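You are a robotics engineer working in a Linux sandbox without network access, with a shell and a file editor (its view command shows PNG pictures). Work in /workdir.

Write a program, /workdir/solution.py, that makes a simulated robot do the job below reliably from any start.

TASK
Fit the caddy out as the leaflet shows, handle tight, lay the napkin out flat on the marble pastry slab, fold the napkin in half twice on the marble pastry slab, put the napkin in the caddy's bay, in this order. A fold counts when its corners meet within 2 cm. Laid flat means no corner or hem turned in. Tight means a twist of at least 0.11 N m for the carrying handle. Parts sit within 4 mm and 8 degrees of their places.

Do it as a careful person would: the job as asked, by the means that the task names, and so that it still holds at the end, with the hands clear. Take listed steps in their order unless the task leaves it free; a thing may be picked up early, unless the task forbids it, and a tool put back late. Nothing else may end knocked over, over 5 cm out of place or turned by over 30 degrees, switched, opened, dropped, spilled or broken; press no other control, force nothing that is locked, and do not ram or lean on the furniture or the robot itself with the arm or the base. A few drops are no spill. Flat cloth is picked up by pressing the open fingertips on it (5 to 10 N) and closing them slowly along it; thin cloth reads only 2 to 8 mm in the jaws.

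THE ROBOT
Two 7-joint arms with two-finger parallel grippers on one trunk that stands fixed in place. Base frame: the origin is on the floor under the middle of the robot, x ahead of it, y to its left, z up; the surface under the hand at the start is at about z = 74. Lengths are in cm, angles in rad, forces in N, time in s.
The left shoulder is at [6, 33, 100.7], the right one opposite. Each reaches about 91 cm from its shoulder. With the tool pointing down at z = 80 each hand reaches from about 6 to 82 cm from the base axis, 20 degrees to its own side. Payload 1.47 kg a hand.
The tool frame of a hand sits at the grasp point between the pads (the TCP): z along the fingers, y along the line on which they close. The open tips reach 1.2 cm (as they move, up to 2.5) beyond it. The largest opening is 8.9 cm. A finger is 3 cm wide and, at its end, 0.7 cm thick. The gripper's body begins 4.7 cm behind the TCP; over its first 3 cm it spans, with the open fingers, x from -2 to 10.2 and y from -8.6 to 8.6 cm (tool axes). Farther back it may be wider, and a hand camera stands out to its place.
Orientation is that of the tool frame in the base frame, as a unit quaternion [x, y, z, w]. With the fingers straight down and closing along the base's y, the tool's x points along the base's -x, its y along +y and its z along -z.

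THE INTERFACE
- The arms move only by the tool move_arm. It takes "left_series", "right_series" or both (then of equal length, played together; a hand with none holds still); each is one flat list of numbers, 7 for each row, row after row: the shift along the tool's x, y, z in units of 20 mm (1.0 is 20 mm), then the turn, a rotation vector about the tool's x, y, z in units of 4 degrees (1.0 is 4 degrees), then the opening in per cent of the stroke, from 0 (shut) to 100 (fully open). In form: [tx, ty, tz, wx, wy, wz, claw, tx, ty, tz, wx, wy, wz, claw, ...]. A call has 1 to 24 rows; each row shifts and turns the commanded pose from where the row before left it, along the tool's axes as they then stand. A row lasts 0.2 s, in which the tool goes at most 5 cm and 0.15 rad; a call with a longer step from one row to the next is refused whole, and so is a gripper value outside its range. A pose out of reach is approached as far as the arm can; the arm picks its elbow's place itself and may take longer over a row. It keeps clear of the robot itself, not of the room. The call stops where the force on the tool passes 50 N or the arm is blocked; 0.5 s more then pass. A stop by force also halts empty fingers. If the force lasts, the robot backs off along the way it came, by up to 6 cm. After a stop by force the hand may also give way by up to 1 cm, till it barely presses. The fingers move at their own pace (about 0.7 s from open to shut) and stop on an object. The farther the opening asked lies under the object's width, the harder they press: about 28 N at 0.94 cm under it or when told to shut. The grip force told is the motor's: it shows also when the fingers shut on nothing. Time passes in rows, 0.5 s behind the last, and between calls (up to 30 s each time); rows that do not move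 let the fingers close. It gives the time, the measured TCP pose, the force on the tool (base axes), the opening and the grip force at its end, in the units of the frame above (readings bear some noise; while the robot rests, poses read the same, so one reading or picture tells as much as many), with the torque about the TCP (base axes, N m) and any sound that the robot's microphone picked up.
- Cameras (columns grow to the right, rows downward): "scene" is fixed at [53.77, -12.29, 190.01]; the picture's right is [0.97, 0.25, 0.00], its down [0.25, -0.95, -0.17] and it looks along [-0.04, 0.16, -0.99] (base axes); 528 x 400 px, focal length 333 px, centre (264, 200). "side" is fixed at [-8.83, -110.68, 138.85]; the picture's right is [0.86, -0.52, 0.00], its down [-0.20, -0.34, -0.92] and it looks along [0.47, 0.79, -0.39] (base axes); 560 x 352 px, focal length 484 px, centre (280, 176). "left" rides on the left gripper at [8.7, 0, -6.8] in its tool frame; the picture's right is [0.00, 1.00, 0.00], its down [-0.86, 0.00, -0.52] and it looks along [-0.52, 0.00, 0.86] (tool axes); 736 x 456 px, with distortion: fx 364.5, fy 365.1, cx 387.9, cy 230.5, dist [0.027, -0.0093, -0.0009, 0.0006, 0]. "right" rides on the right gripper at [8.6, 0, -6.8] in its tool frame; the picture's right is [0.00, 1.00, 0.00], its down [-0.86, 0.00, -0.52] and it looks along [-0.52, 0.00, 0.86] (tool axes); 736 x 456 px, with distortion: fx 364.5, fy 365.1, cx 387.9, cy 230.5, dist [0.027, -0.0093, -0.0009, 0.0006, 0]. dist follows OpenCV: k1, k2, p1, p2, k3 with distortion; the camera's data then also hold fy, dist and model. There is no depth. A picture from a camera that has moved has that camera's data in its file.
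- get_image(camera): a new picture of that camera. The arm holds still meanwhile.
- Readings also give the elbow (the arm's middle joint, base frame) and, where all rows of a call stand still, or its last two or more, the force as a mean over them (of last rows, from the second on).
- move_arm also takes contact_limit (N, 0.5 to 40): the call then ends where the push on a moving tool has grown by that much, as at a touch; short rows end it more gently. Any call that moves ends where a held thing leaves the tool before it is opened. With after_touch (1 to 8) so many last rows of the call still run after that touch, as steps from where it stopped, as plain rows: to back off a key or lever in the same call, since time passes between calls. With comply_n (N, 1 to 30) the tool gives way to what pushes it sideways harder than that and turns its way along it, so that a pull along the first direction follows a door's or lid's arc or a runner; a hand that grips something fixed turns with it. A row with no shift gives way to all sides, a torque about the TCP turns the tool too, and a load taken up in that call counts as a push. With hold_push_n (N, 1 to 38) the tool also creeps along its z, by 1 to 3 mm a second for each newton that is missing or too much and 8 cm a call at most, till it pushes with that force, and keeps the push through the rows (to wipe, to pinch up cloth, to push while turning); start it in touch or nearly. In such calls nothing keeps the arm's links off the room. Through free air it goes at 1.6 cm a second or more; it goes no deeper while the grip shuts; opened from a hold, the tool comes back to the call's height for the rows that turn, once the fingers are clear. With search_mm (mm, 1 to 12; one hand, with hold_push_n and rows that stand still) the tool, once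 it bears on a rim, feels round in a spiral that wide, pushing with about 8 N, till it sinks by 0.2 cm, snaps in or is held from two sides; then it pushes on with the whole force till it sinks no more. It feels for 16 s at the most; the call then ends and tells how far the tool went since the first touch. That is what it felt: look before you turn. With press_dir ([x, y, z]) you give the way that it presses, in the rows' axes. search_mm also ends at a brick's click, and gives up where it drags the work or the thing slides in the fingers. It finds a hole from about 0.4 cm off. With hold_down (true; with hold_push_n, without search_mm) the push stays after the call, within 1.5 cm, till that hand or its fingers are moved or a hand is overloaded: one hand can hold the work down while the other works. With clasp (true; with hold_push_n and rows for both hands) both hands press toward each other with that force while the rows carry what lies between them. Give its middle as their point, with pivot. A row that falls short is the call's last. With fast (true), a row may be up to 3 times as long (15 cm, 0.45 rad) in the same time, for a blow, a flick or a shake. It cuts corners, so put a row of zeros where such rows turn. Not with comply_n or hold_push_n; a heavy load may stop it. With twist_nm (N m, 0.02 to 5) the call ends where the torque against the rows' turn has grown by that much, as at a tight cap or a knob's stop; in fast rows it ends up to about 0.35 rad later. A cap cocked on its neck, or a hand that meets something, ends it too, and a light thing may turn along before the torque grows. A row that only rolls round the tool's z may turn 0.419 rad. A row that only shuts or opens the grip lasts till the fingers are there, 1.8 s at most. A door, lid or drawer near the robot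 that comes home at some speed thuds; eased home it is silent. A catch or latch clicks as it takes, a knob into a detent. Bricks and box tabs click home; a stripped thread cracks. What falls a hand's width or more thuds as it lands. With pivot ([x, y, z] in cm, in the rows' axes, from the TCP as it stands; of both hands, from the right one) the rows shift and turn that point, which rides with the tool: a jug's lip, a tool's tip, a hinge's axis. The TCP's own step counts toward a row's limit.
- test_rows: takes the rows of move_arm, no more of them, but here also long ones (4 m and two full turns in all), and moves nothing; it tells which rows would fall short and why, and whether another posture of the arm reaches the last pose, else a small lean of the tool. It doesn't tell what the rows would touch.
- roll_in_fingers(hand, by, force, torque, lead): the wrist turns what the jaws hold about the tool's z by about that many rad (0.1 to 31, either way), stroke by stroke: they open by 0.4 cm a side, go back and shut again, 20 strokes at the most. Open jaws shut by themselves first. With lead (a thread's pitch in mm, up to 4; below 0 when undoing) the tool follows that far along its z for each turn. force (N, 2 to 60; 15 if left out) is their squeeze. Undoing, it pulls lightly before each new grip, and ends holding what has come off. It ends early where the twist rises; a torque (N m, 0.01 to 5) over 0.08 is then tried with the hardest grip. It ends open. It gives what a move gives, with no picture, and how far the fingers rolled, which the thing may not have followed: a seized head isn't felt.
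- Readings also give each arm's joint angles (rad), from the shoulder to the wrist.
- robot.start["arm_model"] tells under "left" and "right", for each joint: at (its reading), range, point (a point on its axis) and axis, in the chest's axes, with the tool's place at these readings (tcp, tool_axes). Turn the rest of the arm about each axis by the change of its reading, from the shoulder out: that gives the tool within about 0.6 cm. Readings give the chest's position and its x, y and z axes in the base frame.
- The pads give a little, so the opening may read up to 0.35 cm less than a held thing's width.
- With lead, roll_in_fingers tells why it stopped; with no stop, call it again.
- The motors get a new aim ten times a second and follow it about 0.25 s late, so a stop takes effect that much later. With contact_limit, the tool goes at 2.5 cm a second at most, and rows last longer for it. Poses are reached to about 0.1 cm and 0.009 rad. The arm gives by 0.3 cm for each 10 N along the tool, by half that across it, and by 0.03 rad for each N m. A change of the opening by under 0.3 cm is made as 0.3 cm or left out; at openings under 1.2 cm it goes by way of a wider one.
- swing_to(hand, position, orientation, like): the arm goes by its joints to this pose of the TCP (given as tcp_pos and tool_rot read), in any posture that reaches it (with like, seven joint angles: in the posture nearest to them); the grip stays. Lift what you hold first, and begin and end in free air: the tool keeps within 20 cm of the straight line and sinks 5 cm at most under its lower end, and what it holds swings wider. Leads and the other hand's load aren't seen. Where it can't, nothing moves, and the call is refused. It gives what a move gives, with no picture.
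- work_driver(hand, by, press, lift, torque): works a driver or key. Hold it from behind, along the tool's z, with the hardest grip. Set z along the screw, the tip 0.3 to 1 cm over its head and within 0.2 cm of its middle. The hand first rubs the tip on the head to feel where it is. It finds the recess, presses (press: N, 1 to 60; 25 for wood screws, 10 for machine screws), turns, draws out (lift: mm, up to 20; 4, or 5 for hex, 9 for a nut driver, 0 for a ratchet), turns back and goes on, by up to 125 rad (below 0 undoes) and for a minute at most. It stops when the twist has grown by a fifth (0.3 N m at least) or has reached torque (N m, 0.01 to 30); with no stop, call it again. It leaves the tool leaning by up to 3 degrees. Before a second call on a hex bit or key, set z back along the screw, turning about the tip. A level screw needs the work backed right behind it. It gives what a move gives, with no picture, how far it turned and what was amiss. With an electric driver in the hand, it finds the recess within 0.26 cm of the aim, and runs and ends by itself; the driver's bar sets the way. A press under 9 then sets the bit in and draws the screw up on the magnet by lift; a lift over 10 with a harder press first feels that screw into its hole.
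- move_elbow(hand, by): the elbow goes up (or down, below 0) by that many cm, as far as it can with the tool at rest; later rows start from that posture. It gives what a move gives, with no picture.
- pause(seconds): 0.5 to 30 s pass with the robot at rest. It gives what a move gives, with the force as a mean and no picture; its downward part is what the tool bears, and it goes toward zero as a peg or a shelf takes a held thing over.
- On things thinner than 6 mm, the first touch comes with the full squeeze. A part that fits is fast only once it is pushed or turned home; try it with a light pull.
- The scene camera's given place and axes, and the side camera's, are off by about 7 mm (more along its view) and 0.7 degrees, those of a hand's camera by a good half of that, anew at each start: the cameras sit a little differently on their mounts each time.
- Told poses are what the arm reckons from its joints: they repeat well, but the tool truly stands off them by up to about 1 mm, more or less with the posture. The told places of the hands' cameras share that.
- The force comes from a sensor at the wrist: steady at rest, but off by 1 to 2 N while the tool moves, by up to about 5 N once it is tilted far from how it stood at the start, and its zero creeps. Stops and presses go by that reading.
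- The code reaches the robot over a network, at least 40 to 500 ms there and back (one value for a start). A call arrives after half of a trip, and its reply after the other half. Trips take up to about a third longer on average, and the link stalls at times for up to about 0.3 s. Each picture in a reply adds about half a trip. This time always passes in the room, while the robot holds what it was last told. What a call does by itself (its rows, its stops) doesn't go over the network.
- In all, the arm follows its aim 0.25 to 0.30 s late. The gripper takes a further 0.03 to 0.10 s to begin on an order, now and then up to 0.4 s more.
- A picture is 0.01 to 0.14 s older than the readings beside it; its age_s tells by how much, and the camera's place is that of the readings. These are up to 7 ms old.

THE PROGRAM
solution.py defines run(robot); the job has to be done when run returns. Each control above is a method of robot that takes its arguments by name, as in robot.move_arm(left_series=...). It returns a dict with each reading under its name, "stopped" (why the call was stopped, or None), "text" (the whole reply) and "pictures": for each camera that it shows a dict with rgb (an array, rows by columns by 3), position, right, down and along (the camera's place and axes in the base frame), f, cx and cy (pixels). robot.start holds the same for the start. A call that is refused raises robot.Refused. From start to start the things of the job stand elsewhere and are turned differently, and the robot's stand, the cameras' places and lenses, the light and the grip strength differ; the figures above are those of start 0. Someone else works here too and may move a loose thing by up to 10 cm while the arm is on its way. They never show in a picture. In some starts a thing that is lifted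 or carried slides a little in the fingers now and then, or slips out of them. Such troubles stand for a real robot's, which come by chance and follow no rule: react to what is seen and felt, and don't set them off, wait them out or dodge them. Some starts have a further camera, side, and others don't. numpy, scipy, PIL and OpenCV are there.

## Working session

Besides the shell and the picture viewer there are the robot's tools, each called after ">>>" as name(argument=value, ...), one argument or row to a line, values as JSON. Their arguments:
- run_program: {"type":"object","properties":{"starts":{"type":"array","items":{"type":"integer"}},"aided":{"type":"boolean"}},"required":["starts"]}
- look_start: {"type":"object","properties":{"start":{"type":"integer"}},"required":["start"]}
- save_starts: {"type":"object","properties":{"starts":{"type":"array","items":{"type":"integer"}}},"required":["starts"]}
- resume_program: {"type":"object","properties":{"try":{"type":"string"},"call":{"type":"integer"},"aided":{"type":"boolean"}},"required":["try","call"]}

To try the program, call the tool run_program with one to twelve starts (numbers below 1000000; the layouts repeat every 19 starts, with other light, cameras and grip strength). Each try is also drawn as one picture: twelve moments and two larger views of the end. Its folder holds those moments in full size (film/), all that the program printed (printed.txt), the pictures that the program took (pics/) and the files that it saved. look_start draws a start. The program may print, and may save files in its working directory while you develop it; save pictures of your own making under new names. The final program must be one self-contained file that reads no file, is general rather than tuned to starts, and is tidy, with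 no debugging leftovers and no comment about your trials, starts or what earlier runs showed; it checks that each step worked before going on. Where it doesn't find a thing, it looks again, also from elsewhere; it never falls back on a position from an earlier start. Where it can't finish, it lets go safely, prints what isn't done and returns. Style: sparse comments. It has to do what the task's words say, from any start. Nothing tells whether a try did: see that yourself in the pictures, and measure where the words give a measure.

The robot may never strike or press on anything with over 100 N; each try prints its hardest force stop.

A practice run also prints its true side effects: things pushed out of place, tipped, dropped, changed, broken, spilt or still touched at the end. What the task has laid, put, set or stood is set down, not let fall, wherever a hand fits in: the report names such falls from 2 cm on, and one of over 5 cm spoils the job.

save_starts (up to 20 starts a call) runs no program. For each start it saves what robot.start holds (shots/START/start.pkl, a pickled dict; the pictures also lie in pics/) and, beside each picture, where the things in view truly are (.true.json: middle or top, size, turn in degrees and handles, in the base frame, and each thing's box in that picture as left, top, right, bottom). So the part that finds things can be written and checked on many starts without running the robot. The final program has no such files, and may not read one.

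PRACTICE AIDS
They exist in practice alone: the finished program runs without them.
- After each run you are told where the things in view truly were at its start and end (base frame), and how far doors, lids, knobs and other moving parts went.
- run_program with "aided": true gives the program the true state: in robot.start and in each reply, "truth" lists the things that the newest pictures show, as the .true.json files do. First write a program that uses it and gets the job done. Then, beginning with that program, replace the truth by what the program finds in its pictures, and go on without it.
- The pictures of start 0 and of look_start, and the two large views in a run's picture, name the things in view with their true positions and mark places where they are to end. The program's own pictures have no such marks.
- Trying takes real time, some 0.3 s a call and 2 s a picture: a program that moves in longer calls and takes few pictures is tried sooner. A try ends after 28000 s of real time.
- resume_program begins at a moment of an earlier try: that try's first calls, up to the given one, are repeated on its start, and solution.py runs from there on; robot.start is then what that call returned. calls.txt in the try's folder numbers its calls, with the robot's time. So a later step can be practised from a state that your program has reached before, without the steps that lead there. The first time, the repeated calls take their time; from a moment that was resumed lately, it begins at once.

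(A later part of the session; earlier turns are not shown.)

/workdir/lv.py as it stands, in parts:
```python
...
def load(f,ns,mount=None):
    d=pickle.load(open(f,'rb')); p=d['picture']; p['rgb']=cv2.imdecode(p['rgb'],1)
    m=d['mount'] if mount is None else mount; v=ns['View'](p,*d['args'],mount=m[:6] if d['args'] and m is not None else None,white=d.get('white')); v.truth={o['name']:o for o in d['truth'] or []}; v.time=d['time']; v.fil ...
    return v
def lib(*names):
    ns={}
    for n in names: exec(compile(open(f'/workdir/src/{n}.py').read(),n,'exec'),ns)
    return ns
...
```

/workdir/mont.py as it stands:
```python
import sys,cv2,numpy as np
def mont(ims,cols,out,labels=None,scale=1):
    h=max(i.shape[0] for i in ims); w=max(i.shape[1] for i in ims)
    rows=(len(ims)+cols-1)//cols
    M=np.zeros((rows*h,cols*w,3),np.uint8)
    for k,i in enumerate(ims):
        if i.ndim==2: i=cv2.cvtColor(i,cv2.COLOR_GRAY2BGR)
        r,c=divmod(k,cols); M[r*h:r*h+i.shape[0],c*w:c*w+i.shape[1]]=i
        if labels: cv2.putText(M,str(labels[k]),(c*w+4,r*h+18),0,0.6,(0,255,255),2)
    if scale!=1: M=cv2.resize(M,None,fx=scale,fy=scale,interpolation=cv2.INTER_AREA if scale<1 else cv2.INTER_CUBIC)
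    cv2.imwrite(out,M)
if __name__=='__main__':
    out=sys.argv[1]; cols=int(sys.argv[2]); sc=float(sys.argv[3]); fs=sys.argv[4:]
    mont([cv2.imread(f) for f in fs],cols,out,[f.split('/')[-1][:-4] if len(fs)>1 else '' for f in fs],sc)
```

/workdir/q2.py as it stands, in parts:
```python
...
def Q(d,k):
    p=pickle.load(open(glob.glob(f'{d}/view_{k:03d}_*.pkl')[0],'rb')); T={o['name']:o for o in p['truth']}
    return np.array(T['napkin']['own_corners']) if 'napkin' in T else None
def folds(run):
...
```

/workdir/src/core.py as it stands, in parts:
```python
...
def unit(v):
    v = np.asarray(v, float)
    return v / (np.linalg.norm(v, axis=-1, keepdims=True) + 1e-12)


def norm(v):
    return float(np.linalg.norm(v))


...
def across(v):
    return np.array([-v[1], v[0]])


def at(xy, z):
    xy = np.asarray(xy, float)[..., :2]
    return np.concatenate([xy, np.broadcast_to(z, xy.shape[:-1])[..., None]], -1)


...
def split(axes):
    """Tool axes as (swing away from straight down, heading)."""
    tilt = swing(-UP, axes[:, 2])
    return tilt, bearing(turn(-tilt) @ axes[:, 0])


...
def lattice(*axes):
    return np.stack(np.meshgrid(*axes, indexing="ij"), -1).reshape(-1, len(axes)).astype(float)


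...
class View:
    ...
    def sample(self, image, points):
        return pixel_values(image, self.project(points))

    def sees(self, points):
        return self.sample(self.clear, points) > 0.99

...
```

```bash
cd /workdir && cat src/room.py; sed -n 1,75p src/parts_see.py; python3 sm.py 063; python3 sm.py 062
```

```text
# ---------------------------------------------------------------- room for the hands

# The hand behind its fingers as spheres (x, y, z, radius) in the tool's axes.
BODY = np.array([(0, 0, -6.7, 2.0), (0, 3.3, -6.7, 2.0), (0, -3.3, -6.7, 2.0), (0, 6.5, -6.8, 2.2),
                 (0, -6.5, -6.8, 2.2), (4.2, 0, -7.0, 2.3), (8.0, 1.6, -7.1, 2.5), (8.0, -1.6, -7.1, 2.5),
                 (6, 0, -12, 3.0), (0, 0, -12, 4.4), (0, 0, -18, 5.2), (0, 0, -25, 5.5)])
FOREARM, UPPER_ARM, LINKS = 35.1, 29.8, np.linspace(0, 1, 5)
ARM_RADII = np.concatenate([BODY[:, 3], np.full(len(LINKS), 6.0)])
WRIST_RANGE = 2.85
AMPLE = 3.0


def finger_shape(width):
    y, tip = width / 2, tip_length(width)
    one = np.array([(x, y + 0.38, tip - 0.4, 0.42) for x in (-1.1, 0, 1.1)]
                   + [(x, y + 0.6, tip - 1.7, 0.62) for x in (-0.9, 0.9)]
                   + [(x, y + 1.1, tip - 3.4, 1.1) for x in (-0.5, 0.5)] + [(0, y + 2.0, -3.4, 1.9)])
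    return np.concatenate([one, one * (1, -1, 1, 1)])


SOLID_HAND = np.concatenate([finger_shape(width) for width in (STROKE, 6, 3, 0)])


class Room:
    """Boxes with rounded sides that the hands keep clear of, and ways between them."""

    def __init__(self, rig):
        self.rig, self.boxes = rig, {}
        self.brink = Rect((0, -999), -np.pi / 2)

    def add(self, name, rect, top, radius=0.0):
        self.boxes[name] = rect, top, radius

    def distance(self, points, skip=()):
        nearest = np.full(points.shape[:-1], 99.0)
        for name, (rect, top, radius) in self.boxes.items():
            if name not in skip:
                beside = np.linalg.norm(np.maximum(abs(rect.local(points)) - rect.size / 2, 0), axis=-1)
                nearest = np.minimum(nearest, np.hypot(np.maximum(beside - radius, 0), np.maximum(points[..., 2] - top, 0)))
        return nearest

    def arm(self, hand, positions, axes):
        body = positions[:, None] + BODY[:, :3] @ axes.transpose(0, 2, 1)
        back = self.rig.shoulder[hand] - body[:, -1]
        wrist = body[:, -1] + 7.6 * unit(back - axes[..., 2] * (back * axes[..., 2]).sum(1, keepdims=True))
        span = np.linalg.norm(self.rig.shoulder[hand] - wrist, axis=1, keepdims=True)
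        way, along = (self.rig.shoulder[hand] - wrist) / span, (span ** 2 + FOREARM ** 2 - UPPER_ARM ** 2) / (2 * span)
        forearm = along * way + np.sqrt(np.maximum(FOREARM ** 2 - along ** 2, 0)) * unit(UP - way * way[:, 2:])
        return np.concatenate([body, wrist[:, None] + LINKS[:, None] * forearm[:, None]], 1)

    def margins(self, hand, positions, axes, front, skip=(), floor=None):
        """The least room left in each pose by the arm and by the spheres at its front."""
        arm, ahead = self.arm(hand, positions, axes), positions[:, None] + front[:, :3] @ axes.transpose(0, 2, 1)
        beside, above = self.brink.local(arm)[..., 0], arm[..., 2] - max(self.rig.table, floor or 0)
        room = [4 * self.rig.slack(hand, positions, axes),
                (self.distance(np.concatenate([arm, ahead], 1), skip) - np.append(ARM_RADII, front[:, 3])).min(1),
                (np.hypot(np.maximum(beside, 0), np.maximum(above, 0)) - ARM_RADII).min(1)]
        if floor:
            room.append((ahead[..., 2] - front[:, 3]).min(1) - floor + 0.4)
        return np.min(room, axis=0)

    def travel(self, hand, goal, front, floor, skip=(), grip=None, wanted=2.0):
        """Takes a hand to a pose by the lowest way that leaves the wanted room."""
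        rig = self.rig
        start, ways = rig.pose(hand), []
        other = self.arm(OTHER[hand], *(part[None] for part in rig.pose(OTHER[hand])))[0]
        lowest = min((p + front[:, :3] @ axes.T)[:, 2].min() - p[2] for p, axes in (start, goal)) - front[:, 3].min()
        pose_at = rig.leg(hand, start, goal, rig.wrist(hand), 1)[1]
        aside = at(across(unit((goal[0] - start[0])[:2])), 0)
        options = lattice((0, 1.5, 3, 5, 8, 12, 17, 26), (0, -6, 6, -12, 12), (0.5, 1, 0))
        for lift, detour, turned in sorted(options, key=lambda option: abs(option) @ (1, 0.15, 0)):
            first, last = (rig.in_reach(hand, at(p, max(p[2], floor + 0.7 - lowest + lift)), axes) for p, axes in (start, goal))
            middle = rig.in_reach(hand, (first[0] + last[0]) / 2 + detour * aside, pose_at(turned)[1])
            way = [first, (*middle, grip), last, goal]
            trace = rig.trace([{hand: stop} for stop in way], 1.5)[hand]
            positions, axes = (np.array(column) for column in list(zip(*trace))[:2])
            level = np.linalg.norm(positions[:, None, :2] - [start[0][:2], goal[0][:2]], axis=-1).min(1) > 1.0
            level |= np.array([min(norm(r - start[1]), norm(r - goal[1])) > 0.2 for r in axes])
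            apart = np.linalg.norm(self.arm(hand, positions, axes)[:, :, None] - other, axis=-1) - ARM_RADII[:, None] - ARM_RADII
            margin = np.minimum(self.margins(hand, positions, axes, front, skip), apart.min((1, 2)))[level].min(initial=AMPLE)
            ways.append((margin - 0.002 * len(ways), way))
            if margin > wanted:
                break
        rig.go(hand, *max(ways, key=lambda way: way[0])[1])

    def reach(self, hand, goal, grip=None):
        self.travel(hand, goal, SOLID_HAND, self.rig.table + 9, grip=grip)

    def park(self, hand):
        """Takes a hand out of the way, after the other one if that blocks it."""
        rig, other = self.rig, OTHER[hand]
        if norm(rig.pose(hand)[0] - rig.parked(hand)[0]) < 1:
            return
        for mover in (hand, other, hand):
            with suppress(Halted):
                self.reach(mover, rig.parked(mover), 100)
                if mover == hand:
                    return
        self.unwind(hand)

    def unwind(self, hand):
        """Parks a hand by the arm's joints, with the elbow over the line from the shoulder to the hand."""
        rig, (position, axes) = self.rig, self.rig.parked(hand)
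        with suppress(Halted):
            rig.go(hand, rig.above(hand, 44))
        log(rig, 'UNWIND', hand, np.round(rig.state[hand + "_joint angles"], 1))
        rig.call("swing_to", hand=hand, position=at(position, rig.table + 44).tolist(),
                 orientation=Rotation.from_matrix(axes).as_quat().tolist(),
                 like=[float(rig.yaw[hand] * rig.outward(hand, position)), -0.3, 0.0, 2.1, 0.0, 1.5, 0.0])
        log(rig, ' unwound', hand, np.round(rig.state[hand + "_joint angles"], 1))
        rig.go(hand, (position, axes))

    def straighten(self, hand):
        """Unwinds an arm whose elbow has wandered far to the side."""
        if abs(self.rig.state[hand + "_joint angles"][2]) > 1.2:
            self.park(hand)
            if abs(self.rig.state[hand + "_joint angles"][2]) > 1.0:
                with suppress(Halted):
                    self.unwind(hand)

    def view(self, hand, spot, height, offset):
        try:
            self.reach(hand, self.rig.over(hand, spot, height, offset), 100)
        except Halted:
            self.park(hand)
            self.reach(hand, self.rig.over(hand, spot, height, offset), 100)
        return self.rig.look(hand)

    def postures(self, grips, leans, front, stiffness):
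        """For hands given as (fingertips, heading, wrist) the best of their (lean, toward): score and axes."""
        options = []
        for hand, (tips, heading, wrist) in grips.items():
            choices = np.array(leans(hand, tips, heading))
            axes = tool(heading, choices[:, 0], choices[:, 1])
            positions = tips - TIP * axes[..., 2]
            most = min(AMPLE, 10 * (WRIST_RANGE - abs(wrist)), (norm((tips - self.rig.shoulder[hand])[:2]) - 19) / 2)
            margin = np.minimum(self.margins(hand, positions, axes, front), most)
            options.append((margin, choices[:, 0] ** 2 - choices[:, 0].min() ** 2, axes, self.arm(hand, positions, axes)))
        score, cost = options[0][:2]
        if len(options) == 2:
            (margin0, cost0, _, arm0), (margin1, cost1, _, arm1) = options
            apart = np.linalg.norm(arm0[:, None, :, None] - arm1[None, :, None], axis=-1)
            apart = (apart - ARM_RADII[:, None] - ARM_RADII).min((2, 3))
            score, cost = np.minimum(np.minimum.outer(margin0, margin1), apart - 1.0), np.add.outer(cost0, cost1)
        score = np.minimum(score, score / (1 + stiffness * cost))
        best = np.unravel_index(np.argmax(score - 2 * cost), score.shape)
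        return float(score[best]), {hand: option[2][i] for hand, option, i in zip(grips, options, best)}


def calibrate(rig, hand, spot):
    """Finds how a camera sits on its mount, with bare marble behind the fingers."""
    for heading in rig.outward(hand, spot) + np.array([0.0, 0.5]):
        views = []
        for height in (21, 14):
            position = at(spot + 0.25 * height * ray(heading), rig.table + height)
            rig.go(hand, (*rig.in_reach(hand, position, tool(heading, 0.4)), 100))
            views.append(rig.look(hand))
        rig.mount[hand] = fit_mount(views)
        if rig.mount[hand] is not None:
            return


def survey(rig, room):
    """Finds the slab, the leaflet and the table's height, and calibrates the cameras on the way."""
    for shift in ((0, 0), (10, 0), (0, 12), (0, -12)):
        spots = {hand: rig.shoulder[hand][:2] * (1, 0.75) + (43, 0) + shift for hand in HANDS}
        rig.move([{hand: rig.above(hand, 34, 100) for hand in HANDS},
                  {hand: rig.over(hand, spots[hand], 52, (-10, 0)) for hand in HANDS}])
        views = [rig.look(camera) for camera in ("left", "right", "scene")]
        slab, bare = find_slab(views, rig.table)
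        if slab:
            break
    else:
        raise Failed("the marble slab was not found")
    rig.move([{hand: rig.over(hand, spots[hand] * (1, 0.6) + (27, 10), 44, (-36, spots[hand][1] / 2)) for hand in HANDS}])
    views += [rig.look(hand) for hand in HANDS]
    rig.move([{hand: rig.parked(hand) for hand in HANDS}])
    for hand in HANDS:
        calibrate(rig, hand, bare)
        if hand == "right":
            rig.go(hand, (at(bare, rig.table + 5), tool(rig.outward(hand, bare))))
            if rig.go(hand, (at(bare, rig.table - 1), None), step=0.4, contact_limit=2):
                rig.call("pause", seconds=0.5)
                rig.table = rig.pose(hand)[0][2] - tip_length(rig.width(hand)) + 0.03 * rig.force(hand)[2]
        rig.go(hand, rig.above(hand, 16), rig.parked(hand))
    for view in views:
        view.correct(np.zeros(6) if rig.mount.get(view.hand) is None else rig.mount[view.hand])
    slab = refine_slab([view for view in views if view.hand], slab, rig.table)
    for view in views:
        white = marble_white(view, slab, rig.table)
        view.white = rig.white.setdefault(view.hand or "scene", np.array([215.0, 205, 190]) if white is None else white)
    room.brink = Rect(slab.world((0, -SLAB[1] / 2 - RIM)), slab.angle - np.pi / 2)
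    leaflet = find_leaflet(views, slab, rig.table)
    log(rig, 'survey', slab.centre, slab.angle, rig.table, 'leaf', leaflet and (leaflet.centre, np.degrees(leaflet.angle)), find_leaflet.info, rig.mount, rig.white)
    if leaflet is None:
        raise Failed("the leaflet was not found")
    for level in range(1, 5):
        room.add(f"leaflet {level}", Rect(leaflet.centre, leaflet.angle, (LEAFLET[0] * (1.25 - level / 4), LEAFLET[1])),
                 rig.table + LEAFLET_HEIGHT * level / 4, 0.3)
    return slab, views
# ---------------------------------------------------------------- seeing the caddy and its parts

CADDY, CADDY_TOP = (26.0, 28.4), 2.8
BAY, BAY_CENTRE, BAY_DEPTH = (24.4, 21.0), (0, -2.85), 1.2
HOLE_ROW = 11.3
HOLES = {"handle": (-0.56, 0.38), "salt shaker": (-10.08, 1.76), "pepper shaker": (-5.32, 1.76),
         "toothpick holder": (3.85, 1.48), "mustard pot": (9.35, 2.29)}


def caddy_edges(eye, holes):
    """The rims of these holes and the caddy's outline, as seen from a place in its own frame."""
    corners = at(Rect((0, 0), 0, CADDY).corners(), 0)
    sides = [(a, b) for a, b in zip(corners, np.roll(corners, -1, 0))]
    points, ways = lines(*[(a - drop, b - drop) for a, b in sides
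                           for drop in [1.8 * UP * (across(b - a) @ (eye - a)[:2] < 0)]], pitch=1.5)
    for x, radius in (HOLES[name] for name in holes):
        angles = np.linspace(0, 2 * np.pi, int(12 + 12 * radius), False)
        out = at(np.stack([np.cos(angles), np.sin(angles)], 1), 0)
        points, ways = np.concatenate([points, (x, HOLE_ROW, 0) + radius * out]), np.concatenate([ways, np.cross(UP, out)])
    return points, ways


def fit_caddy(views, guesses, table, holes, leeway=1.0):
    fits = [fit_outline(views, guess, table + CADDY_TOP, lambda eye: caddy_edges(eye, holes),
                        (leeway, 0.04 * leeway, 0.04), (12, 7, 4, 2.5)) for guess in guesses]
    return max(fits, key=lambda fit: fit[2])[::2]


def find_caddy(views, table, holes, known=None):
    """The caddy's outline; its holes tell which way round it stands."""
    grid = Grid((52, 10), (42, 62), 0.5, table + CADDY_TOP - 0.4)
    votes = sum(view.sample((2 * view.paints["walnut"] - 1) * view.clear, grid.points) for view in views)
    rect, score = fit_rectangle(grid, votes / np.maximum(sum(view.sample(view.clear, grid.points) for view in views), 1),
                                CADDY, 1.5)
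    angles = rect.angle + np.pi / 2 * np.arange(4)
    if known:
        angles = angles[abs(wrap(angles - known.angle)) < 0.9]
    caddy, share = fit_caddy(views, [Rect(rect.centre, angle, CADDY) for angle in angles], table, holes)
    find_caddy.info = score, share
    return caddy if score > 0.4 and share > 0.5 else None


def paint_map(views, paint, points, blur):
    """How much these points show a paint, and whether two pictures have them in sight."""
    seen = sum(view.sample(view.clear, points) for view in views)
    marks = sum(view.sample(cv2.blur(view.paints[paint] * view.clear, (blur, blur)), points) for view in views)
    return marks / np.maximum(seen, 2), seen > 1.5


def peaks(marks, apart, count):
    tops = np.where(marks == ndimage.maximum_filter(marks, int(apart)), marks, -1)
    return np.unravel_index(np.argsort(-tops.ravel())[:count], marks.shape)


def sideways(axis, toward):
    """Two directions square to an axis, the first as near to `toward` as can be."""
    second = unit(np.cross(axis, toward + (1e-4, 2e-4, 0)))
    return np.cross(second, axis), second


class Place:
    """Where a part is: the middle of its foot and the direction of its axis."""

    def __init__(self, foot, axis=UP, edges=0.0, colours=0.0):
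        self.foot, self.axis = np.array(foot, float), unit(axis)
        self.edges, self.score = edges, 0.75 * edges + 0.25 * colours - max(0.25 - colours, 0)
        self.shown = edges > 0.4 and edges + colours / 2 > 0.55
        self.tilt = math.acos(min(self.axis[2], 1.0))

    def along(self, height):
        return self.foot + height * self.axis


class Shape:
    """A turned part: its profile as (height, radius, paint up to the next point), and the rims that show.
76:  #40=31 turn+ #41=31 chord-[T17>25] #42=83d5.3 hem+ s2 #44=97d1.7 hem+ s2 #45=98d1.7 s1 #46=98d0.8 half+ F1.18 s2 #51=50 S1 G0.1/2.3 G1.3/1.2 s1 #53=51 S1 G0.5/4.9 G1.2/2.9 hem+Ux0 #54=49 hem+ s2 #55=49 tip- #56=30 part- #57=46 tip+x0 #58=45 part- #59=79 hem+ s2 #60=98d1.0 s1 #61=98d0.9 half+ F0.9 s2 #65=49 S1 G1.1/2.2 G0.8/2.2 s1 s1 #66=51 S1 G3.6/6.0 G0.5/5.7 hem+U s2 #67=80 hem- s2 #68=99d0.7 half+ F0.42 s2 #73=51 S1 G1.2/0.8 G0.5/0.8 slide+ #75=49 S1 fold- #77=26 S2 G1.2/0.9 slide+ #78=24 S2 stow+ #79=26 S2 G3.1/0.2 slide+ #80=24 S2 stow+ #83=25 S2 G4.3/0.4
77:  #49=26 turn+ #50=30 chord+[T17>25] #52=40 chord+[F25>28] #54=40 part- #55=76 turn+ #56=58 chord+[T20>26] #58=83d3.6 hem+ s2 #60=95d1.8 s1 s1 #62=95d2.7 hem- s2 #64=98d1.7 s1 #66=98d0.6 half+ F0.87 s2 #70=51 S1 G2.1/1.5 G2.3/0.7 s1 #72=51 S1 G2.3/1.5 G2.3/0.6 slide+ #74=51 S1 fold- #76=26 S2 G2.3/0.6 slide+ #77=26 S2 stow+ #78=26 S2 G3.3/0.5 slide+ #79=26 S2 stow- #82=26 S2 G3.3/0.9
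78:  #89=26 turn+ #90=30 chord-[T17>26] #91=88d3.3 hem+ s2 #93=97d1.5 s1 s1 #94=98d1.2 s1 #95=98d1.2 hem- s2 #96=95d1.5 s1 s1 s1 #97=97d0.8 half+x1 #98=91d1.9 s1 s1 s1 #99=92d1.8 s1 s1 s1 #100=92d1.8 s1 s1 #101=92d1.8 hem- s2 #102=98d0.9 half+ F0.86 s2 #106=51 S1 G1.8/1.1 G1.8/1.9 s1 #107=51 S1 G1.8/1.7 G1.8/1.2 slide+ #109=51 S1 fold- #111=27 S2 G3.2/1.4 slide+ #112=27 S2 stow+ #113=26 S2 G2.3/1.4 slide+ #114=26 S2 stow+ #115=25 S2 G2.2/1.3 slide+ #116=26 S2 stow- #119=26 S2 G2.4/0.4
79:  #40=26 turn+ #41=32 chord-[T20>27] #42=81 hem+ s2 #43=85d4.3 hem+ s2 #44=98d1.3 s1 #45=98d1.1 hem- s2 #46=97d1.2 s1 #47=97d0.8 half+ F0.4 s2 #51=49 S1 G1.6/2.0 G1.0/0.6 s1 #53=50 S1 G1.5/1.8 G1.0/0.8 slide+ #55=50 S1 fold- #57=27 S2 G8.1/1.1 slide+ #58=25 S2 stow+ #59=26 S2 G2.7/0.6 slide+ #60=25 S2 stow+ #63=25 S2 G2.4/0.4
80:  #49=27 turn+ #50=32 chord-[T19>26] #51=83d4.1 hem+ s2 #52=88d3.5 hem+ s2 #53=97d1.5 s1 s1 #54=100d0.7 hem+ s2 #55=99d0.6 half+ F1.31 s2 #59=53 S1 G3.2/3.5 G2.6/2.5 s1 s1 #60=52 S1 G3.3/3.4 G2.8/2.5 hem+U s2 #61=60 part- #62=82d5.1 hem+ s2 #63=100d0.6 half+ F0.83 s2 #67=50 S1 G0.6/0.8 G0.7/1.0 slide+ #69=51 S1 fold- #71=27 S2 G2.4/1.3 slide+ #72=26 S2 stow+ #73=26 S2 G2.4/0.8 slide+ #74=26 S2
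81:  #40=30 turn+ #41=34 part+ #42=57 part+ #43=86d4.0 hem+ s2 #44=98d1.0 half+ F0.81 s2 #48=50 S1 G2.3/0.9 G0.7/0.6 slide+ #50=50 S1 slide+ #52=49 S1 fold- #54=26 S2 G2.6/0.6 slide+ #55=26 S2 stow+ #56=27 S2 G2.6/0.1 slide+ #57=26 S2 stow+ #60=26 S2 G2.5/0.3
83:  #56=28 turn+ #57=29 chord+[T19>24] #59=53 turn+ #60=53 part+ #61=63 hem+ s2 #63=97d0.8 half+ F0.84 s2 #67=50 S1 G0.6/0.4 G0.3/0.6 slide+ #69=50 S1 fold- #71=26 S2 G1.3/0.7 slide+ #72=24 S2 stow+ #73=26 S2 G2.0/0.2 slide+ #74=26 S2 stow- #77=27 S2 G1.6/0.4
85:  #84=27 turn+ #85=29 chord+[T18>22] #86=65 turn+ #87=61 part- #88=69 turn+ #89=60 part- #90=64 hem+ s2 #91=93d5.2 s1 s1 s1 #92=95d1.5 s1 s1 s1 #93=95d1.3 s1 s1 #94=96d1.3 hem- NOPLAN s1! s1 #95=98d0.7 half+ F0.34 s2 #99=51 S1 G2.5/1.1 G0.5/0.1 slide+ #101=50 S1 fold- #103=25 S2 G3.9/1.9 s1 #104=26 S2 G3.9/2.1 slide+ #105=26 S2 stow+ #106=26 S2 G3.8/0.6 slide+ #107=25 S2 stow- #110=26 S2 G3.6/1.7 s1 #111=26 S2 G3.6/0.9
89:  #47=28 turn+ #48=30 chord-[T18>24] #49=61 turn+ #50=54 part+ #51=72 hem+ s2 #52=99d0.8 half+ F0.74 s2 #56=51 S1 G0.1/0.3 G0.3/0.4 slide+ #58=51 S1 slide+ #60=49 S1 fold- #62=25 S2 G2.3/1.4 slide+ #63=25 S2 stow+ #64=26 S2 G5.3/0.3 slide+ #65=26 S2 stow- #68=26 S2 G2.9/0.4
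91:  #40=27 turn+ #41=28 tip- #42=25 turn+ #43=27 tip+x0 #44=27 tip+ #45=44 turn+ #46=45 tip+ #47=42 turn+ #48=42 tip- #49=38 turn+ #50=46 tip+ #51=46 tip- #52=47 turn+ #53=46 tip+x1 #54=46 tip- #55=34 tip+ #56=37 tip+ #57=38 turn+ #58=43 tip- #59=36 turn+ #60=38 tip+ #61=33 tip- #62=31 tip+ #63=32 turn+ #64=34 tip+ #65=38 tip- #66=28 turn+ #67=28 tip- #68=36
93:  #89=28 turn+ #90=34 chord-[T15>22] #91=78 part+ #92=85d5.2 hem+ s2 #93=89d3.5 hem+ s2 #94=98d0.7 half+ F0.56 s2 #98=51 S1 G1.5/1.4 G1.2/0.9 s1 #99=51 S1 G1.1/1.5 G1.2/0.8 slide+ #100=51 S1 fold- #102=26 S2 G1.6/0.5 slide+ #103=26 S2 stow+ #104=26 S2 G3.0/0.5 slide+ #105=26 S2 stow- #108=26 S2 G3.0/0.4
94:  #57=29 turn+ #58=35 chord-[T13>14] #59=63 turn+ #60=54 part+ #61=81 hem- s2 #62=96d0.7 half+ F1.14 s2 #66=46 S1 G1.0/2.1 G2.9/2.2 s1 s1 #67=45 S1 G1.4/2.9 G3.6/2.1 hem+U s2 #68=84d4.4 hem+ s2 #69=86d4.4 s1 s1 s1 #70=84d4.7 hem- s2 #71=98d0.5 half+ F0.92 s2 #75=51 S1 G1.0/0.4 G0.7/0.9 slide+ #77=49 S1 fold- #79=26 S2 G1.1/0.5 slide+ #80=26 S2 stow+ #81=26 S2 G2.5/0.2 slide+ #82=26 S2 stow- #85=27 S2 G2.0/0.4
60:  #10=26 tip+ #11=49 part+ #12=55 hem+ s2 #13=100d0.6 half+ F0.58 s2 #17=51 S1 G0.6/0.5 G0.0/0.2 slide+ #19=48 S1 fold- #21=25 S2 G1.0/0.7 slide+ #22=25 S2 stow+ #25=26 S2 G1.2/0.1
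63:  #10=26 chord+[T15>16]! #11=34 chord-[T22>27] #12=61 hem- s2 #13=97d1.7 s1 #14=97d0.6 half+ F0.48 s2 #18=50 S1 G0.1/0.6 G1.6/1.1 slide+ #20=50 S1 slide+ #22=49 S1 fold- #24=26 S2 G2.2/1.2 slide+ #25=26 S2 stow- #28=26 S2 G0.8/0.3
65:  #10=31 tip- #11=36 part+ #12=89d7.6 hem+ s2 #13=98d0.8 half+ F0.25 s2 #17=52 S1 G0.6/0.8 G0.5/0.6 slide+ #19=52 S1 fold- #21=26 S2 G1.4/0.6 slide+ #22=26 S2 stow- #25=26 S2 G1.5/0.3
66:  #10=27 tip+ #11=55 chord+ HALT #13=26 tip- #14=34 tip-x0 #15=34 tip+ #16=36 chord+[T17>19] #17=34 tip- #18=35 chord-[T23>26] #20=35 tip+ #21=37 tip+x2 #23=21 tip- #24=31 chord+x0 #25=34 tip+x0 #26=34
67:  #10=27 tip+ #11=43 part- #12=94d4.4 hem+ s2 #13=94d3.9 s1 s1 s1 #14=97d1.5 s1 #15=96d1.4 hem- s2 #16=99d1.9 s1 #17=98d0.8 half+ F0.6 s2 #21=50 S1 G1.4/0.5 G2.4/0.9 slide+ #23=51 S1 fold- #25=27 S2 G2.6/1.0 slide+ #26=27 S2 stow+ #29=26 S2 G1.2/0.3
69:  #10=26 tip+ #11=50 part+ #12=61 chord+[T25>27] #13=87d3.5 hem+x0 #14=87d3.1 hem+ s2 #15=97d0.6 half+ F1.08 s2 #19=51 S1 G0.3/2.4 G0.4/1.9 s1 s1 #20=52 S1 G0.6/2.7 G0.5/2.1 hem+U s2 #21=87d4.7 part+ #22=89d3.3 hem+ s2 #23=95d1.7 s1 s1 #24=97d1.0 s1 s1 #25=97d1.1 hem- s2 #26=99d0.6 half+ F0.68 s2 #30=53 S1 G0.7/0.6 G0.6/1.1 slide+ #32=51 S1 fold- #34=24 S2 G1.7/0.9 slide+ #35=26 S2 stow- #38=26 S2 G1.1/0.5
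70:  #10=28 tip- #11=37 chord+[F24>28] #12=55 part+ #13=95d2.2 s1 s1 s1 #14=97d2.3 s1 s1 #15=87d3.9 hem+x1 #16=75 tip- #17=36 part- #18=85d5.0 hem+ s2 #19=48 part- #20=75 part+ #21=99d1.9 s1 #22=99d0.9 half+ HALT #23=97d1.1 hem-!!! #24=49
71:  #10=28 chord+[T15>27] #12=37 chord-[T20>22] #13=36 chord-!! #14=36 part- #15=37 tip- #16=37 chord-[F21>28]! #17=44 chord-[T17>26] #18=84d5.0 hem+ s2 #19=87d3.4 hem+ s2 #20=87d3.4 hem+ s2 #22=89d3.2 hem+ s2 #23=87d3.4
72:  #10=27 tip- #11=37 part+ #12=52 part-!! #13=52 part-!! #14=52 part+ #15=49 tip- #16=38 tip+ #17=46 tip+ #18=45 part-!! #19=45 tip-x0 #20=45 part+ #21=53 chord+[T13>13]! #22=48 part- #23=53 tip- #24=41 tip+ #25=50 tip- #27=35 tip- #28=45
73:  #12=29 tip- #13=38 chord-[T16>23] #14=65 chord-[T22>25] #15=72 chord-x1 #17=64 chord+[T23>24] #18=65 tip+ #20=45 tip+ #21=50 chord+!! #22=50 tip-x0 #23=50 tip+ #24=38 chord+[T24>27] #26=52 chord-[T21>23] #27=86d3.3 hem+ s2 #28=98d0.6
74:  #10=28 chord+![T15>17] #11=32 chord-!! #12=32 chord+[F19>28] #13=34 chord-!! #14=34 tip- #15=41 part-!!!!!! #16=19 chord+!! #17=19 chord-[T15>19]! #18=37 tip- #19=44 part+x2 #20=59 chord+[T26>28] #21=78 hem-! s2 #22=96d1.8 s1! #23=97d1.3 hem- s2 #24=98d1.0
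75:  #10=29 tip- #11=32 chord+[T21>26] #12=87d3.3 hem+ s2 #13=98d0.6 half+ F0.37 s2 #17=50 S1 G0.6/0.9 G0.5/0.7 slide+ #19=50 S1 fold- #21=26 S2 G1.2/0.3 slide+ #22=24 S2 stow- #25=26 S2 G1.4/0.5
```

```bash
cd /workdir && python3 q2.py 061 062 063; cat c13.py cv2_.py lv.py
```

```text
061_start57 #20 p-p+h+h- trail z [2.  0.3] w 32.4 > #22 z [0.1 0.2] w 31.5 F ? > z [0.1 0.1] w 31.3 | held z [0.8 1.3] > z [0.9 1.1] w 31.9 gaps [1.7 2.8]
061_start58 #17 t+p+p-h- trail z [0.2 0.7] w 33.4 > #19 z [0.1 0.6] w 33.2 F ? > z [0.1 0.1] w 33.3 | held z [0.1 0.7] > z [0.1 0.3] w 32.5 gaps [0.5 0.5]
061_start59 #18 t+t-p-h+ trail z [0.1 1.3] w 32.3 > #20 z [0.2 0.8] w 32.8 F ? > z [0.2 0.3] w 33.2 | held z [1.4 0.1] > z [0.6 0.5] w 31.8 gaps [5.4 0.8]
061_start61 #16 t-p-h+   trail z [1.4 0.1] w 32.5 > #18 z [0.1 0.1] w 32.8 F ? > z [0.1 0.1] w 33.3 | held z [0.1 0.2] > z [0.2 0.2] w 32.7 gaps [0.8 5.2]
061_start64 #29 p+p+h+h+ trail z [0.7 0.1] w 33.0 > #31 z [0.1 1.4] w 32.6 F ? > z [0.1 1.4] w 32.7 | held z [0.1 0.4] > z [0.3 0.5] w 32.8 gaps [0.9 1.4]
061_start66 #16 t+p-h+   trail z [0.1 0.1] w 33.0 > #18 z [0.1 0.1] w 32.1 F ? > z [0.1 0.1] w 33.1 | held z [0.1 0.1] > z [0.1 0.1] w 31.4 gaps [4.3 6. ]
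061_start67 #17 t+t+p+h+ trail z [0.1 0.6] w 33.2 > #19 z [0.1 0.9] w 33.1 F ? > z [0.1 0.3] w 33.3 | held z [2.2 0.1] > z [1.  0.1] w 31.9 gaps [0.9 2.1]
061_start67 #26 t+p+h+h+ trail z [0.1 0.4] w 33.3 > #28 z [0.5 0.7] w 33.3 F ? > z [0.3 0.1] w 33.5 | held z [1.1 0.1] > z [1.1 0.3] w 31.6 gaps [1.4 0.8]
062_start60 #13 t+p+h+   trail z [0.4 0.6] w 33.3 > #15 z [0.1 0.1] w 33.1 F 0.58 > z [0.1 0.1] w 33.2 | held z [1.  0.1] > z [0.5 0.1] w 32.7 gaps [0.7 0. ]
062_start63 #14 c+c-h-   trail z [0.2 0.1] w 32.9 > #16 z [0.1 0.9] w 32.7 F 0.48 > z [0.1 0.6] w 33.0 | held z [0.1 1.5] > z [0.2 1.9] w 32.1 gaps [0.1 1.7]
062_start65 #13 t-p+h+   trail z [0.1 0.1] w 33.0 > #15 z [0.4 0.9] w 32.9 F 0.25 > z [0.1 0.3] w 33.0 | held z [0.1 0.1] > z [0.1 0.2] w 33.2 gaps [0.6 0.5]
062_start67 #17 t+p-h+h- trail z [0.1 0.1] w 33.1 > #19 z [0.3 1.1] w 32.9 F 0.6 > z [0.3 0.9] w 33.1 | held z [1.6 0.8] > z [1.9 1.4] w 32.5 gaps [2.4 1.4]
062_start69 #15 p+c+h+h+ trail z [0.7 0.1] w 32.7 > #17 z [0.1 1.6] w 32.0 F 1.08 > z [0.1 0.4] w 32.9 | held z [0.1 0.2] > z [0.1 0.7] w 32.9 gaps [0.3 0.5]
062_start69 #26 h+p+h+h- trail z [0.8 0.1] w 33.4 > #28 z [0.1 1.2] w 33.2 F 0.68 > z [0.1 0.3] w 33.5 | held z [0.2 0.1] > z [0.4 0.3] w 33.2 gaps [0.7 0.6]
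062_start75 #13 t-c+h+   trail z [0.1 1. ] w 33.0 > #15 z [0.1 0.1] w 33.0 F 0.37 > z [0.2 0.1] w 33.1 | held z [0.6 0.1] > z [0.7 0.1] w 32.3 gaps [0.6 0.6]
063_start76 #46 c-h+h+   trail z [1.7 0.9] w 31.7 > #48 z [0.1 0.1] w 30.9 F 1.18 > z [0.1 0.1] w 33.2 | held z [0.1 0.4] > z [0.1 1.4] w 33.1 gaps [0.1 1.3]
063_start76 #61 p-t+p-h+ trail z [1.9 1. ] w 31.2 > #63 z [0.1 0.9] w 31.3 F 0.9 > z [0.1 0.1] w 32.0 | held z [0.1 0.7] > z [0.2 0.9] w 31.6 gaps [0.9 1.1]
063_start76 #68 p-h+h+h- trail z [1.2 0.1] w 32.7 > #70 z [0.1 0.9] w 32.6 F 0.42 > z [0.1 0.6] w 32.9 | held z [0.1 0.6] > z [0.1 1.2] w 32.4 gaps [0.5 1.3]
063_start77 #66 p-c+h+h- trail z [1.6 0.1] w 32.4 > #68 z [0.1 0.4] w 31.4 F 0.87 > z [0.  0.4] w 31.6 | held z [0.6 1.4] > z [0.3 1.4] w 33.0 gaps [2.4 2.1]
063_start78 #102 c-h+h-h- trail z [0.6 0.1] w 32.5 > #104 z [0.1 1.4] w 32.3 F 0.86 > z [0.1 1.3] w 32.5 | held z [0.5 0.7] > z [0.8 0.5] w 32.6 gaps [1.8 1.9]
063_start79 #47 c-h+h+h- trail z [0.1 0.1] w 32.8 > #49 z [0.1 1.7] w 32.4 F 0.4 > z [0.1 0.5] w 32.5 | held z [1.5 0.1] > z [1.3 0.4] w 32.5 gaps [1.6 1. ]
063_start80 #55 c-h+h+h+ trail z [0.1 0.5] w 32.7 > #57 z [0.1 1. ] w 32.2 F 1.31 > z [0.1 0.6] w 31.3 | held z [0.6 1.6] > z [0.1 2.2] w 32.2 gaps [3.3 2.7]
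063_start80 #63 h+h+p-h+ trail z [0.4 0.1] w 32.8 > #65 z [0.2 1.8] w 32.1 F 0.83 > z [0.1 0.3] w 32.9 | held z [0.1 0.1] > z [0.1 0.2] w 32.9 gaps [0.7 0.8]
063_start81 #44 p+p+h+   trail z [0.1 0.1] w 33.0 > #46 z [0.1 0.8] w 31.9 F 0.81 > z [0.1 0.3] w 31.8 | held z [0.3 0.1] > z [0.7 0.2] w 32.7 gaps [2.3 0.8]
063_start83 #63 c+p+h+   trail z [1.2 0.1] w 32.6 > #65 z [0.1 0.2] w 32.2 F 0.84 > z [0.1 0.2] w 32.8 | held z [0.1 0.8] > z [0.1 0.8] w 32.4 gaps [0.3 0.6]
063_start85 #95 p-p-h+h- trail z [0.1 0.1] w 32.9 > #97 z [0.1 0.1] w 32.8 F 0.34 > z [0.1 0.2] w 33.2 | held z [0.1 0.8] > z [0.2 0.7] w 31.2 gaps [2.6 0.6]
063_start89 #52 c-p+h+   trail z [2.4 1.3] w 31.1 > #54 z [0.1 0.1] w 32.7 F 0.74 > z [0.1 0.1] w 32.9 | held z [0.1 0.1] > z [0.2 0.2] w 33.1 gaps [0.1 0.3]
063_start93 #94 c-p+h+h+ trail z [0.9 0.2] w 33.0 > #96 z [0.2 0.6] w 33.3 F 0.56 > z [0.2 0.1] w 33.6 | held z [0.7 0.1] > z [0.7 0.3] w 31.1 gaps [1.5 1.2]
063_start94 #62 c-p+h-   trail z [1.6 0.1] w 32.0 > #64 z [0.2 0.2] w 33.0 F 1.14 > z [0.3 0.1] w 32.7 | held z [0.9 1.7] > z [0.7 1.1] w 33.0 gaps [3. 1.]
063_start94 #71 h-h+h+h- trail z [0.1 0.1] w 33.1 > #73 z [1.  1.2] w 32.9 F 0.92 > z [0.3 0.1] w 33.5 | held z [0.6 0.1] > z [0.9 0.1] w 32.7 gaps [1.  0.7]
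# raw crops: c13.py RUN COLS start:k ...
from lv import *
ns=lib('core'); globals().update(ns)
run=sys.argv[1]; N=int(sys.argv[2]); ims=[];lab=[]; W=1800//N; H=float(os.environ.get('CROP',21))
for a in sys.argv[3:]:
    s,ks=a.split(':')
    for k in ks.split(','):
        v=load(glob.glob(f'runs/{run}_start{s}/view_{int(k):03d}_*.pkl')[0],ns); n=v.truth['napkin']; q=np.array(n['own_corners'])
        g=Grid(n['centre'],H,2*H/W,74.2); im=np.ascontiguousarray(v.sample(v.rgb,g.points))
        im=top(im)
        for i,p in enumerate(q):
            c=g.cell(p); c=(int(im.shape[1]-1-c[1]),int(im.shape[0]-1-c[0])); cv2.circle(im,c,2,(0,0,255),-1); cv2.putText(im,'%d:%.1f'%(i,p[2]-74),(c[0]-18,c[1]-6),0,0.45,(255,0,0),1)
        ims.append(im[:W,:W]); lab.append(f"{s}#{k} {n['lies_open']} top{n['top_z']-74:.1f}")
mont(ims,N,'/tmp/a.png',lab)
"""python cv2_.py RUN cols scale start:k,k : full raw pictures with true corners"""
import sys; from lv import *
ns=lib('core'); ims=[];L=[]
for a in sys.argv[4:]:
    s,ks=a.split(':')
    for k in ks.split(','):
        v=load(glob.glob(f'runs/{sys.argv[1]}*_start{s}/view_{int(k):03d}_*.pkl')[0],ns); im=v.rgb[:,:,::-1].copy()
        if 'napkin' in v.truth:
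            for q in v.truth['napkin']['own_corners']:
                p=v.project(np.array(q)); 
                if abs(p).max()<2000: cv2.circle(im,tuple(int(t) for t in p),3,(0,0,255),1)
        ims.append(im); L.append(f'{s}#{k} {v.hand}')
mont(ims,int(sys.argv[2]),'/tmp/a.png',L,float(sys.argv[3]))
import os,sys,pickle,glob,cv2,numpy as np
sys.path.insert(0,'/workdir/src')
from mont import mont
def load(f,ns,mount=None):
    d=pickle.load(open(f,'rb')); p=d['picture']; p['rgb']=cv2.imdecode(p['rgb'],1)
    m=d['mount'] if mount is None else mount; v=ns['View'](p,*d['args'],mount=m[:6] if d['args'] and m is not None else None,white=d.get('white')); v.truth={o['name']:o for o in d['truth'] or []}; v.time=d['time']; v.file=f; v.table=d['table']
    return v
def lib(*names):
    ns={}
    for n in names: exec(compile(open(f'/workdir/src/{n}.py').read(),n,'exec'),ns)
    return ns
def top(im): return np.ascontiguousarray(im[::-1,::-1,::-1] if im.ndim==3 else im[::-1,::-1])
def draw_cloth(c,v=None,crop=26,tips=True):
    im=c.rgb.copy(); im[~c.seen]//=2; g=c.grid
    P=lambda xy:tuple(int(round(t)) for t in g.cell(xy)[::-1])
    for p in c.outline: im[P(p)[1],P(p)[0]]=(255,255,0)
    for ce,a in c.checks: cv2.circle(im,P(ce),3,(255,255,255),-1)
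    for h in c.hems: cv2.line(im,P(h.ends[0]),P(h.ends[1]),(255,0,255),2); cv2.circle(im,P(h.ends[0]),5,(0,0,255),[1,2,-1][int(2*h.corner[0])]); cv2.circle(im,P(h.ends[1]),5,(0,0,255),[1,2,-1][int(2*h.corner[1])])
    if v is not None and 'napkin' in v.truth:
        for q in v.truth['napkin']['own_corners']: cv2.circle(im,P(q),3,(255,0,0),-1)
    x,y=P(c.centre); n=int(crop/g.step); im=cv2.copyMakeBorder(im,n,n,n,n,0)[y:y+2*n,x:x+2*n]
    im=top(im)
    if tips:
        for sc,p,o in c.tips()[:3]:
            q=P(p); q=(n-(q[0]-x),n-(q[1]-y)); cv2.putText(im,'%.1f'%sc,q,0,0.5,(255,0,0),2); cv2.circle(im,q,2,(255,0,0),-1)
    return im
```

```bash
cd /workdir && cat > q3.py <<'E'
"""crops of trailing corners at aim time"""
import sys
from q2 import *
ns=lib('core','survey','cloth_see'); globals().update(ns)
ims=[];lab=[]
for run in sys.argv[1:]:
    for d,look,dents,kh,ka,flaw,hist,hem in folds(run):
        b=Q(d,kh); b=Q(d,kh-1) if b is None else b; c=Q(d,ka)
        if b is None or c is None: continue
        o=np.argsort(b[:,2]); lo,hi=o[:2],o[2:]
        vs=[load(glob.glob(f'{d}/view_{k:03d}_*.pkl')[0],ns) for k in (kh-1,kh)]
        out=unit(b[lo,:2].mean(0)-b[hi,:2].mean(0))
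        for j in lo:
            side=unit(b[j,:2]-b[lo,:2].mean(0)); o2=across(side)*np.sign(across(side)@out)
            pts=at(b[j,:2]+lattice(np.linspace(3,-5,150),np.linspace(-5,3,150))@np.array([o2,side]),74.1).reshape(150,150,3)
            v=max(vs,key=lambda v:v.sees(pts).mean()-0.001*norm(v.origin-b[j]))
            im=v.sample(v.rgb,pts)[:,:,::-1].copy(); cv2.circle(im,(94,56),2,(0,0,255),-1)
            g=min(norm(c[j]-c[h]) for h in hi)
            ims.append(im); lab.append(f"{d.split('start')[1]}#{kh} z{b[j,2]-74:.1f} g{g:.1f}")
mont(ims,10,'/tmp/a.png',lab,1.2)
E
python3 q3.py 061 062 063; python3 cv2_.py 063 2 1.0 77:67,68
```

```text
(no output)
```

View /tmp/a.png

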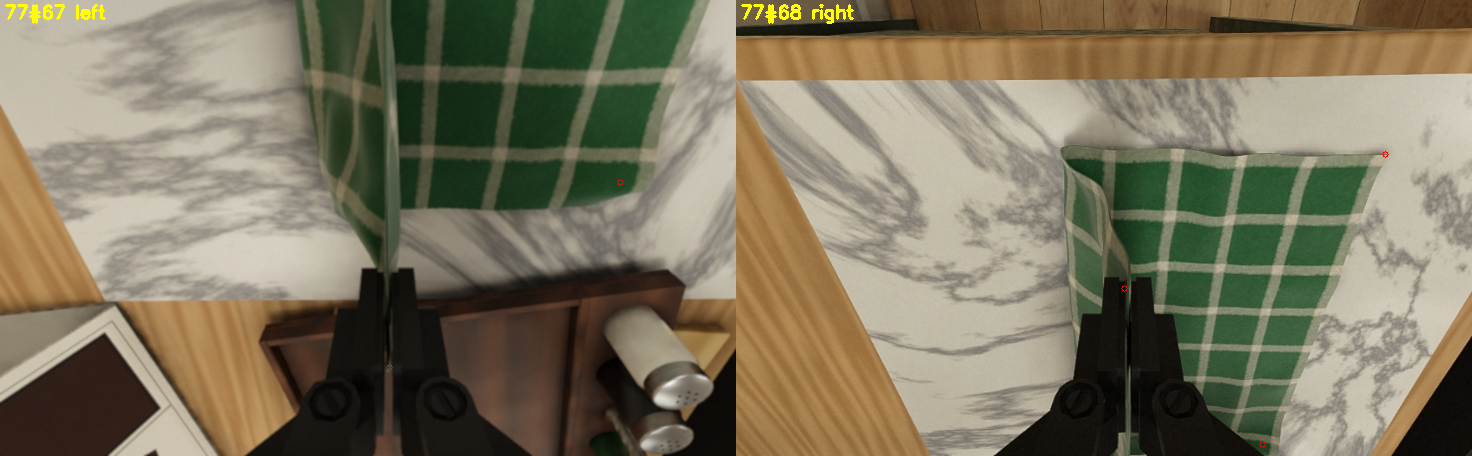

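```bash
cd /workdir && python3 q3.py 061 062 063
```

```text
(no output)
```

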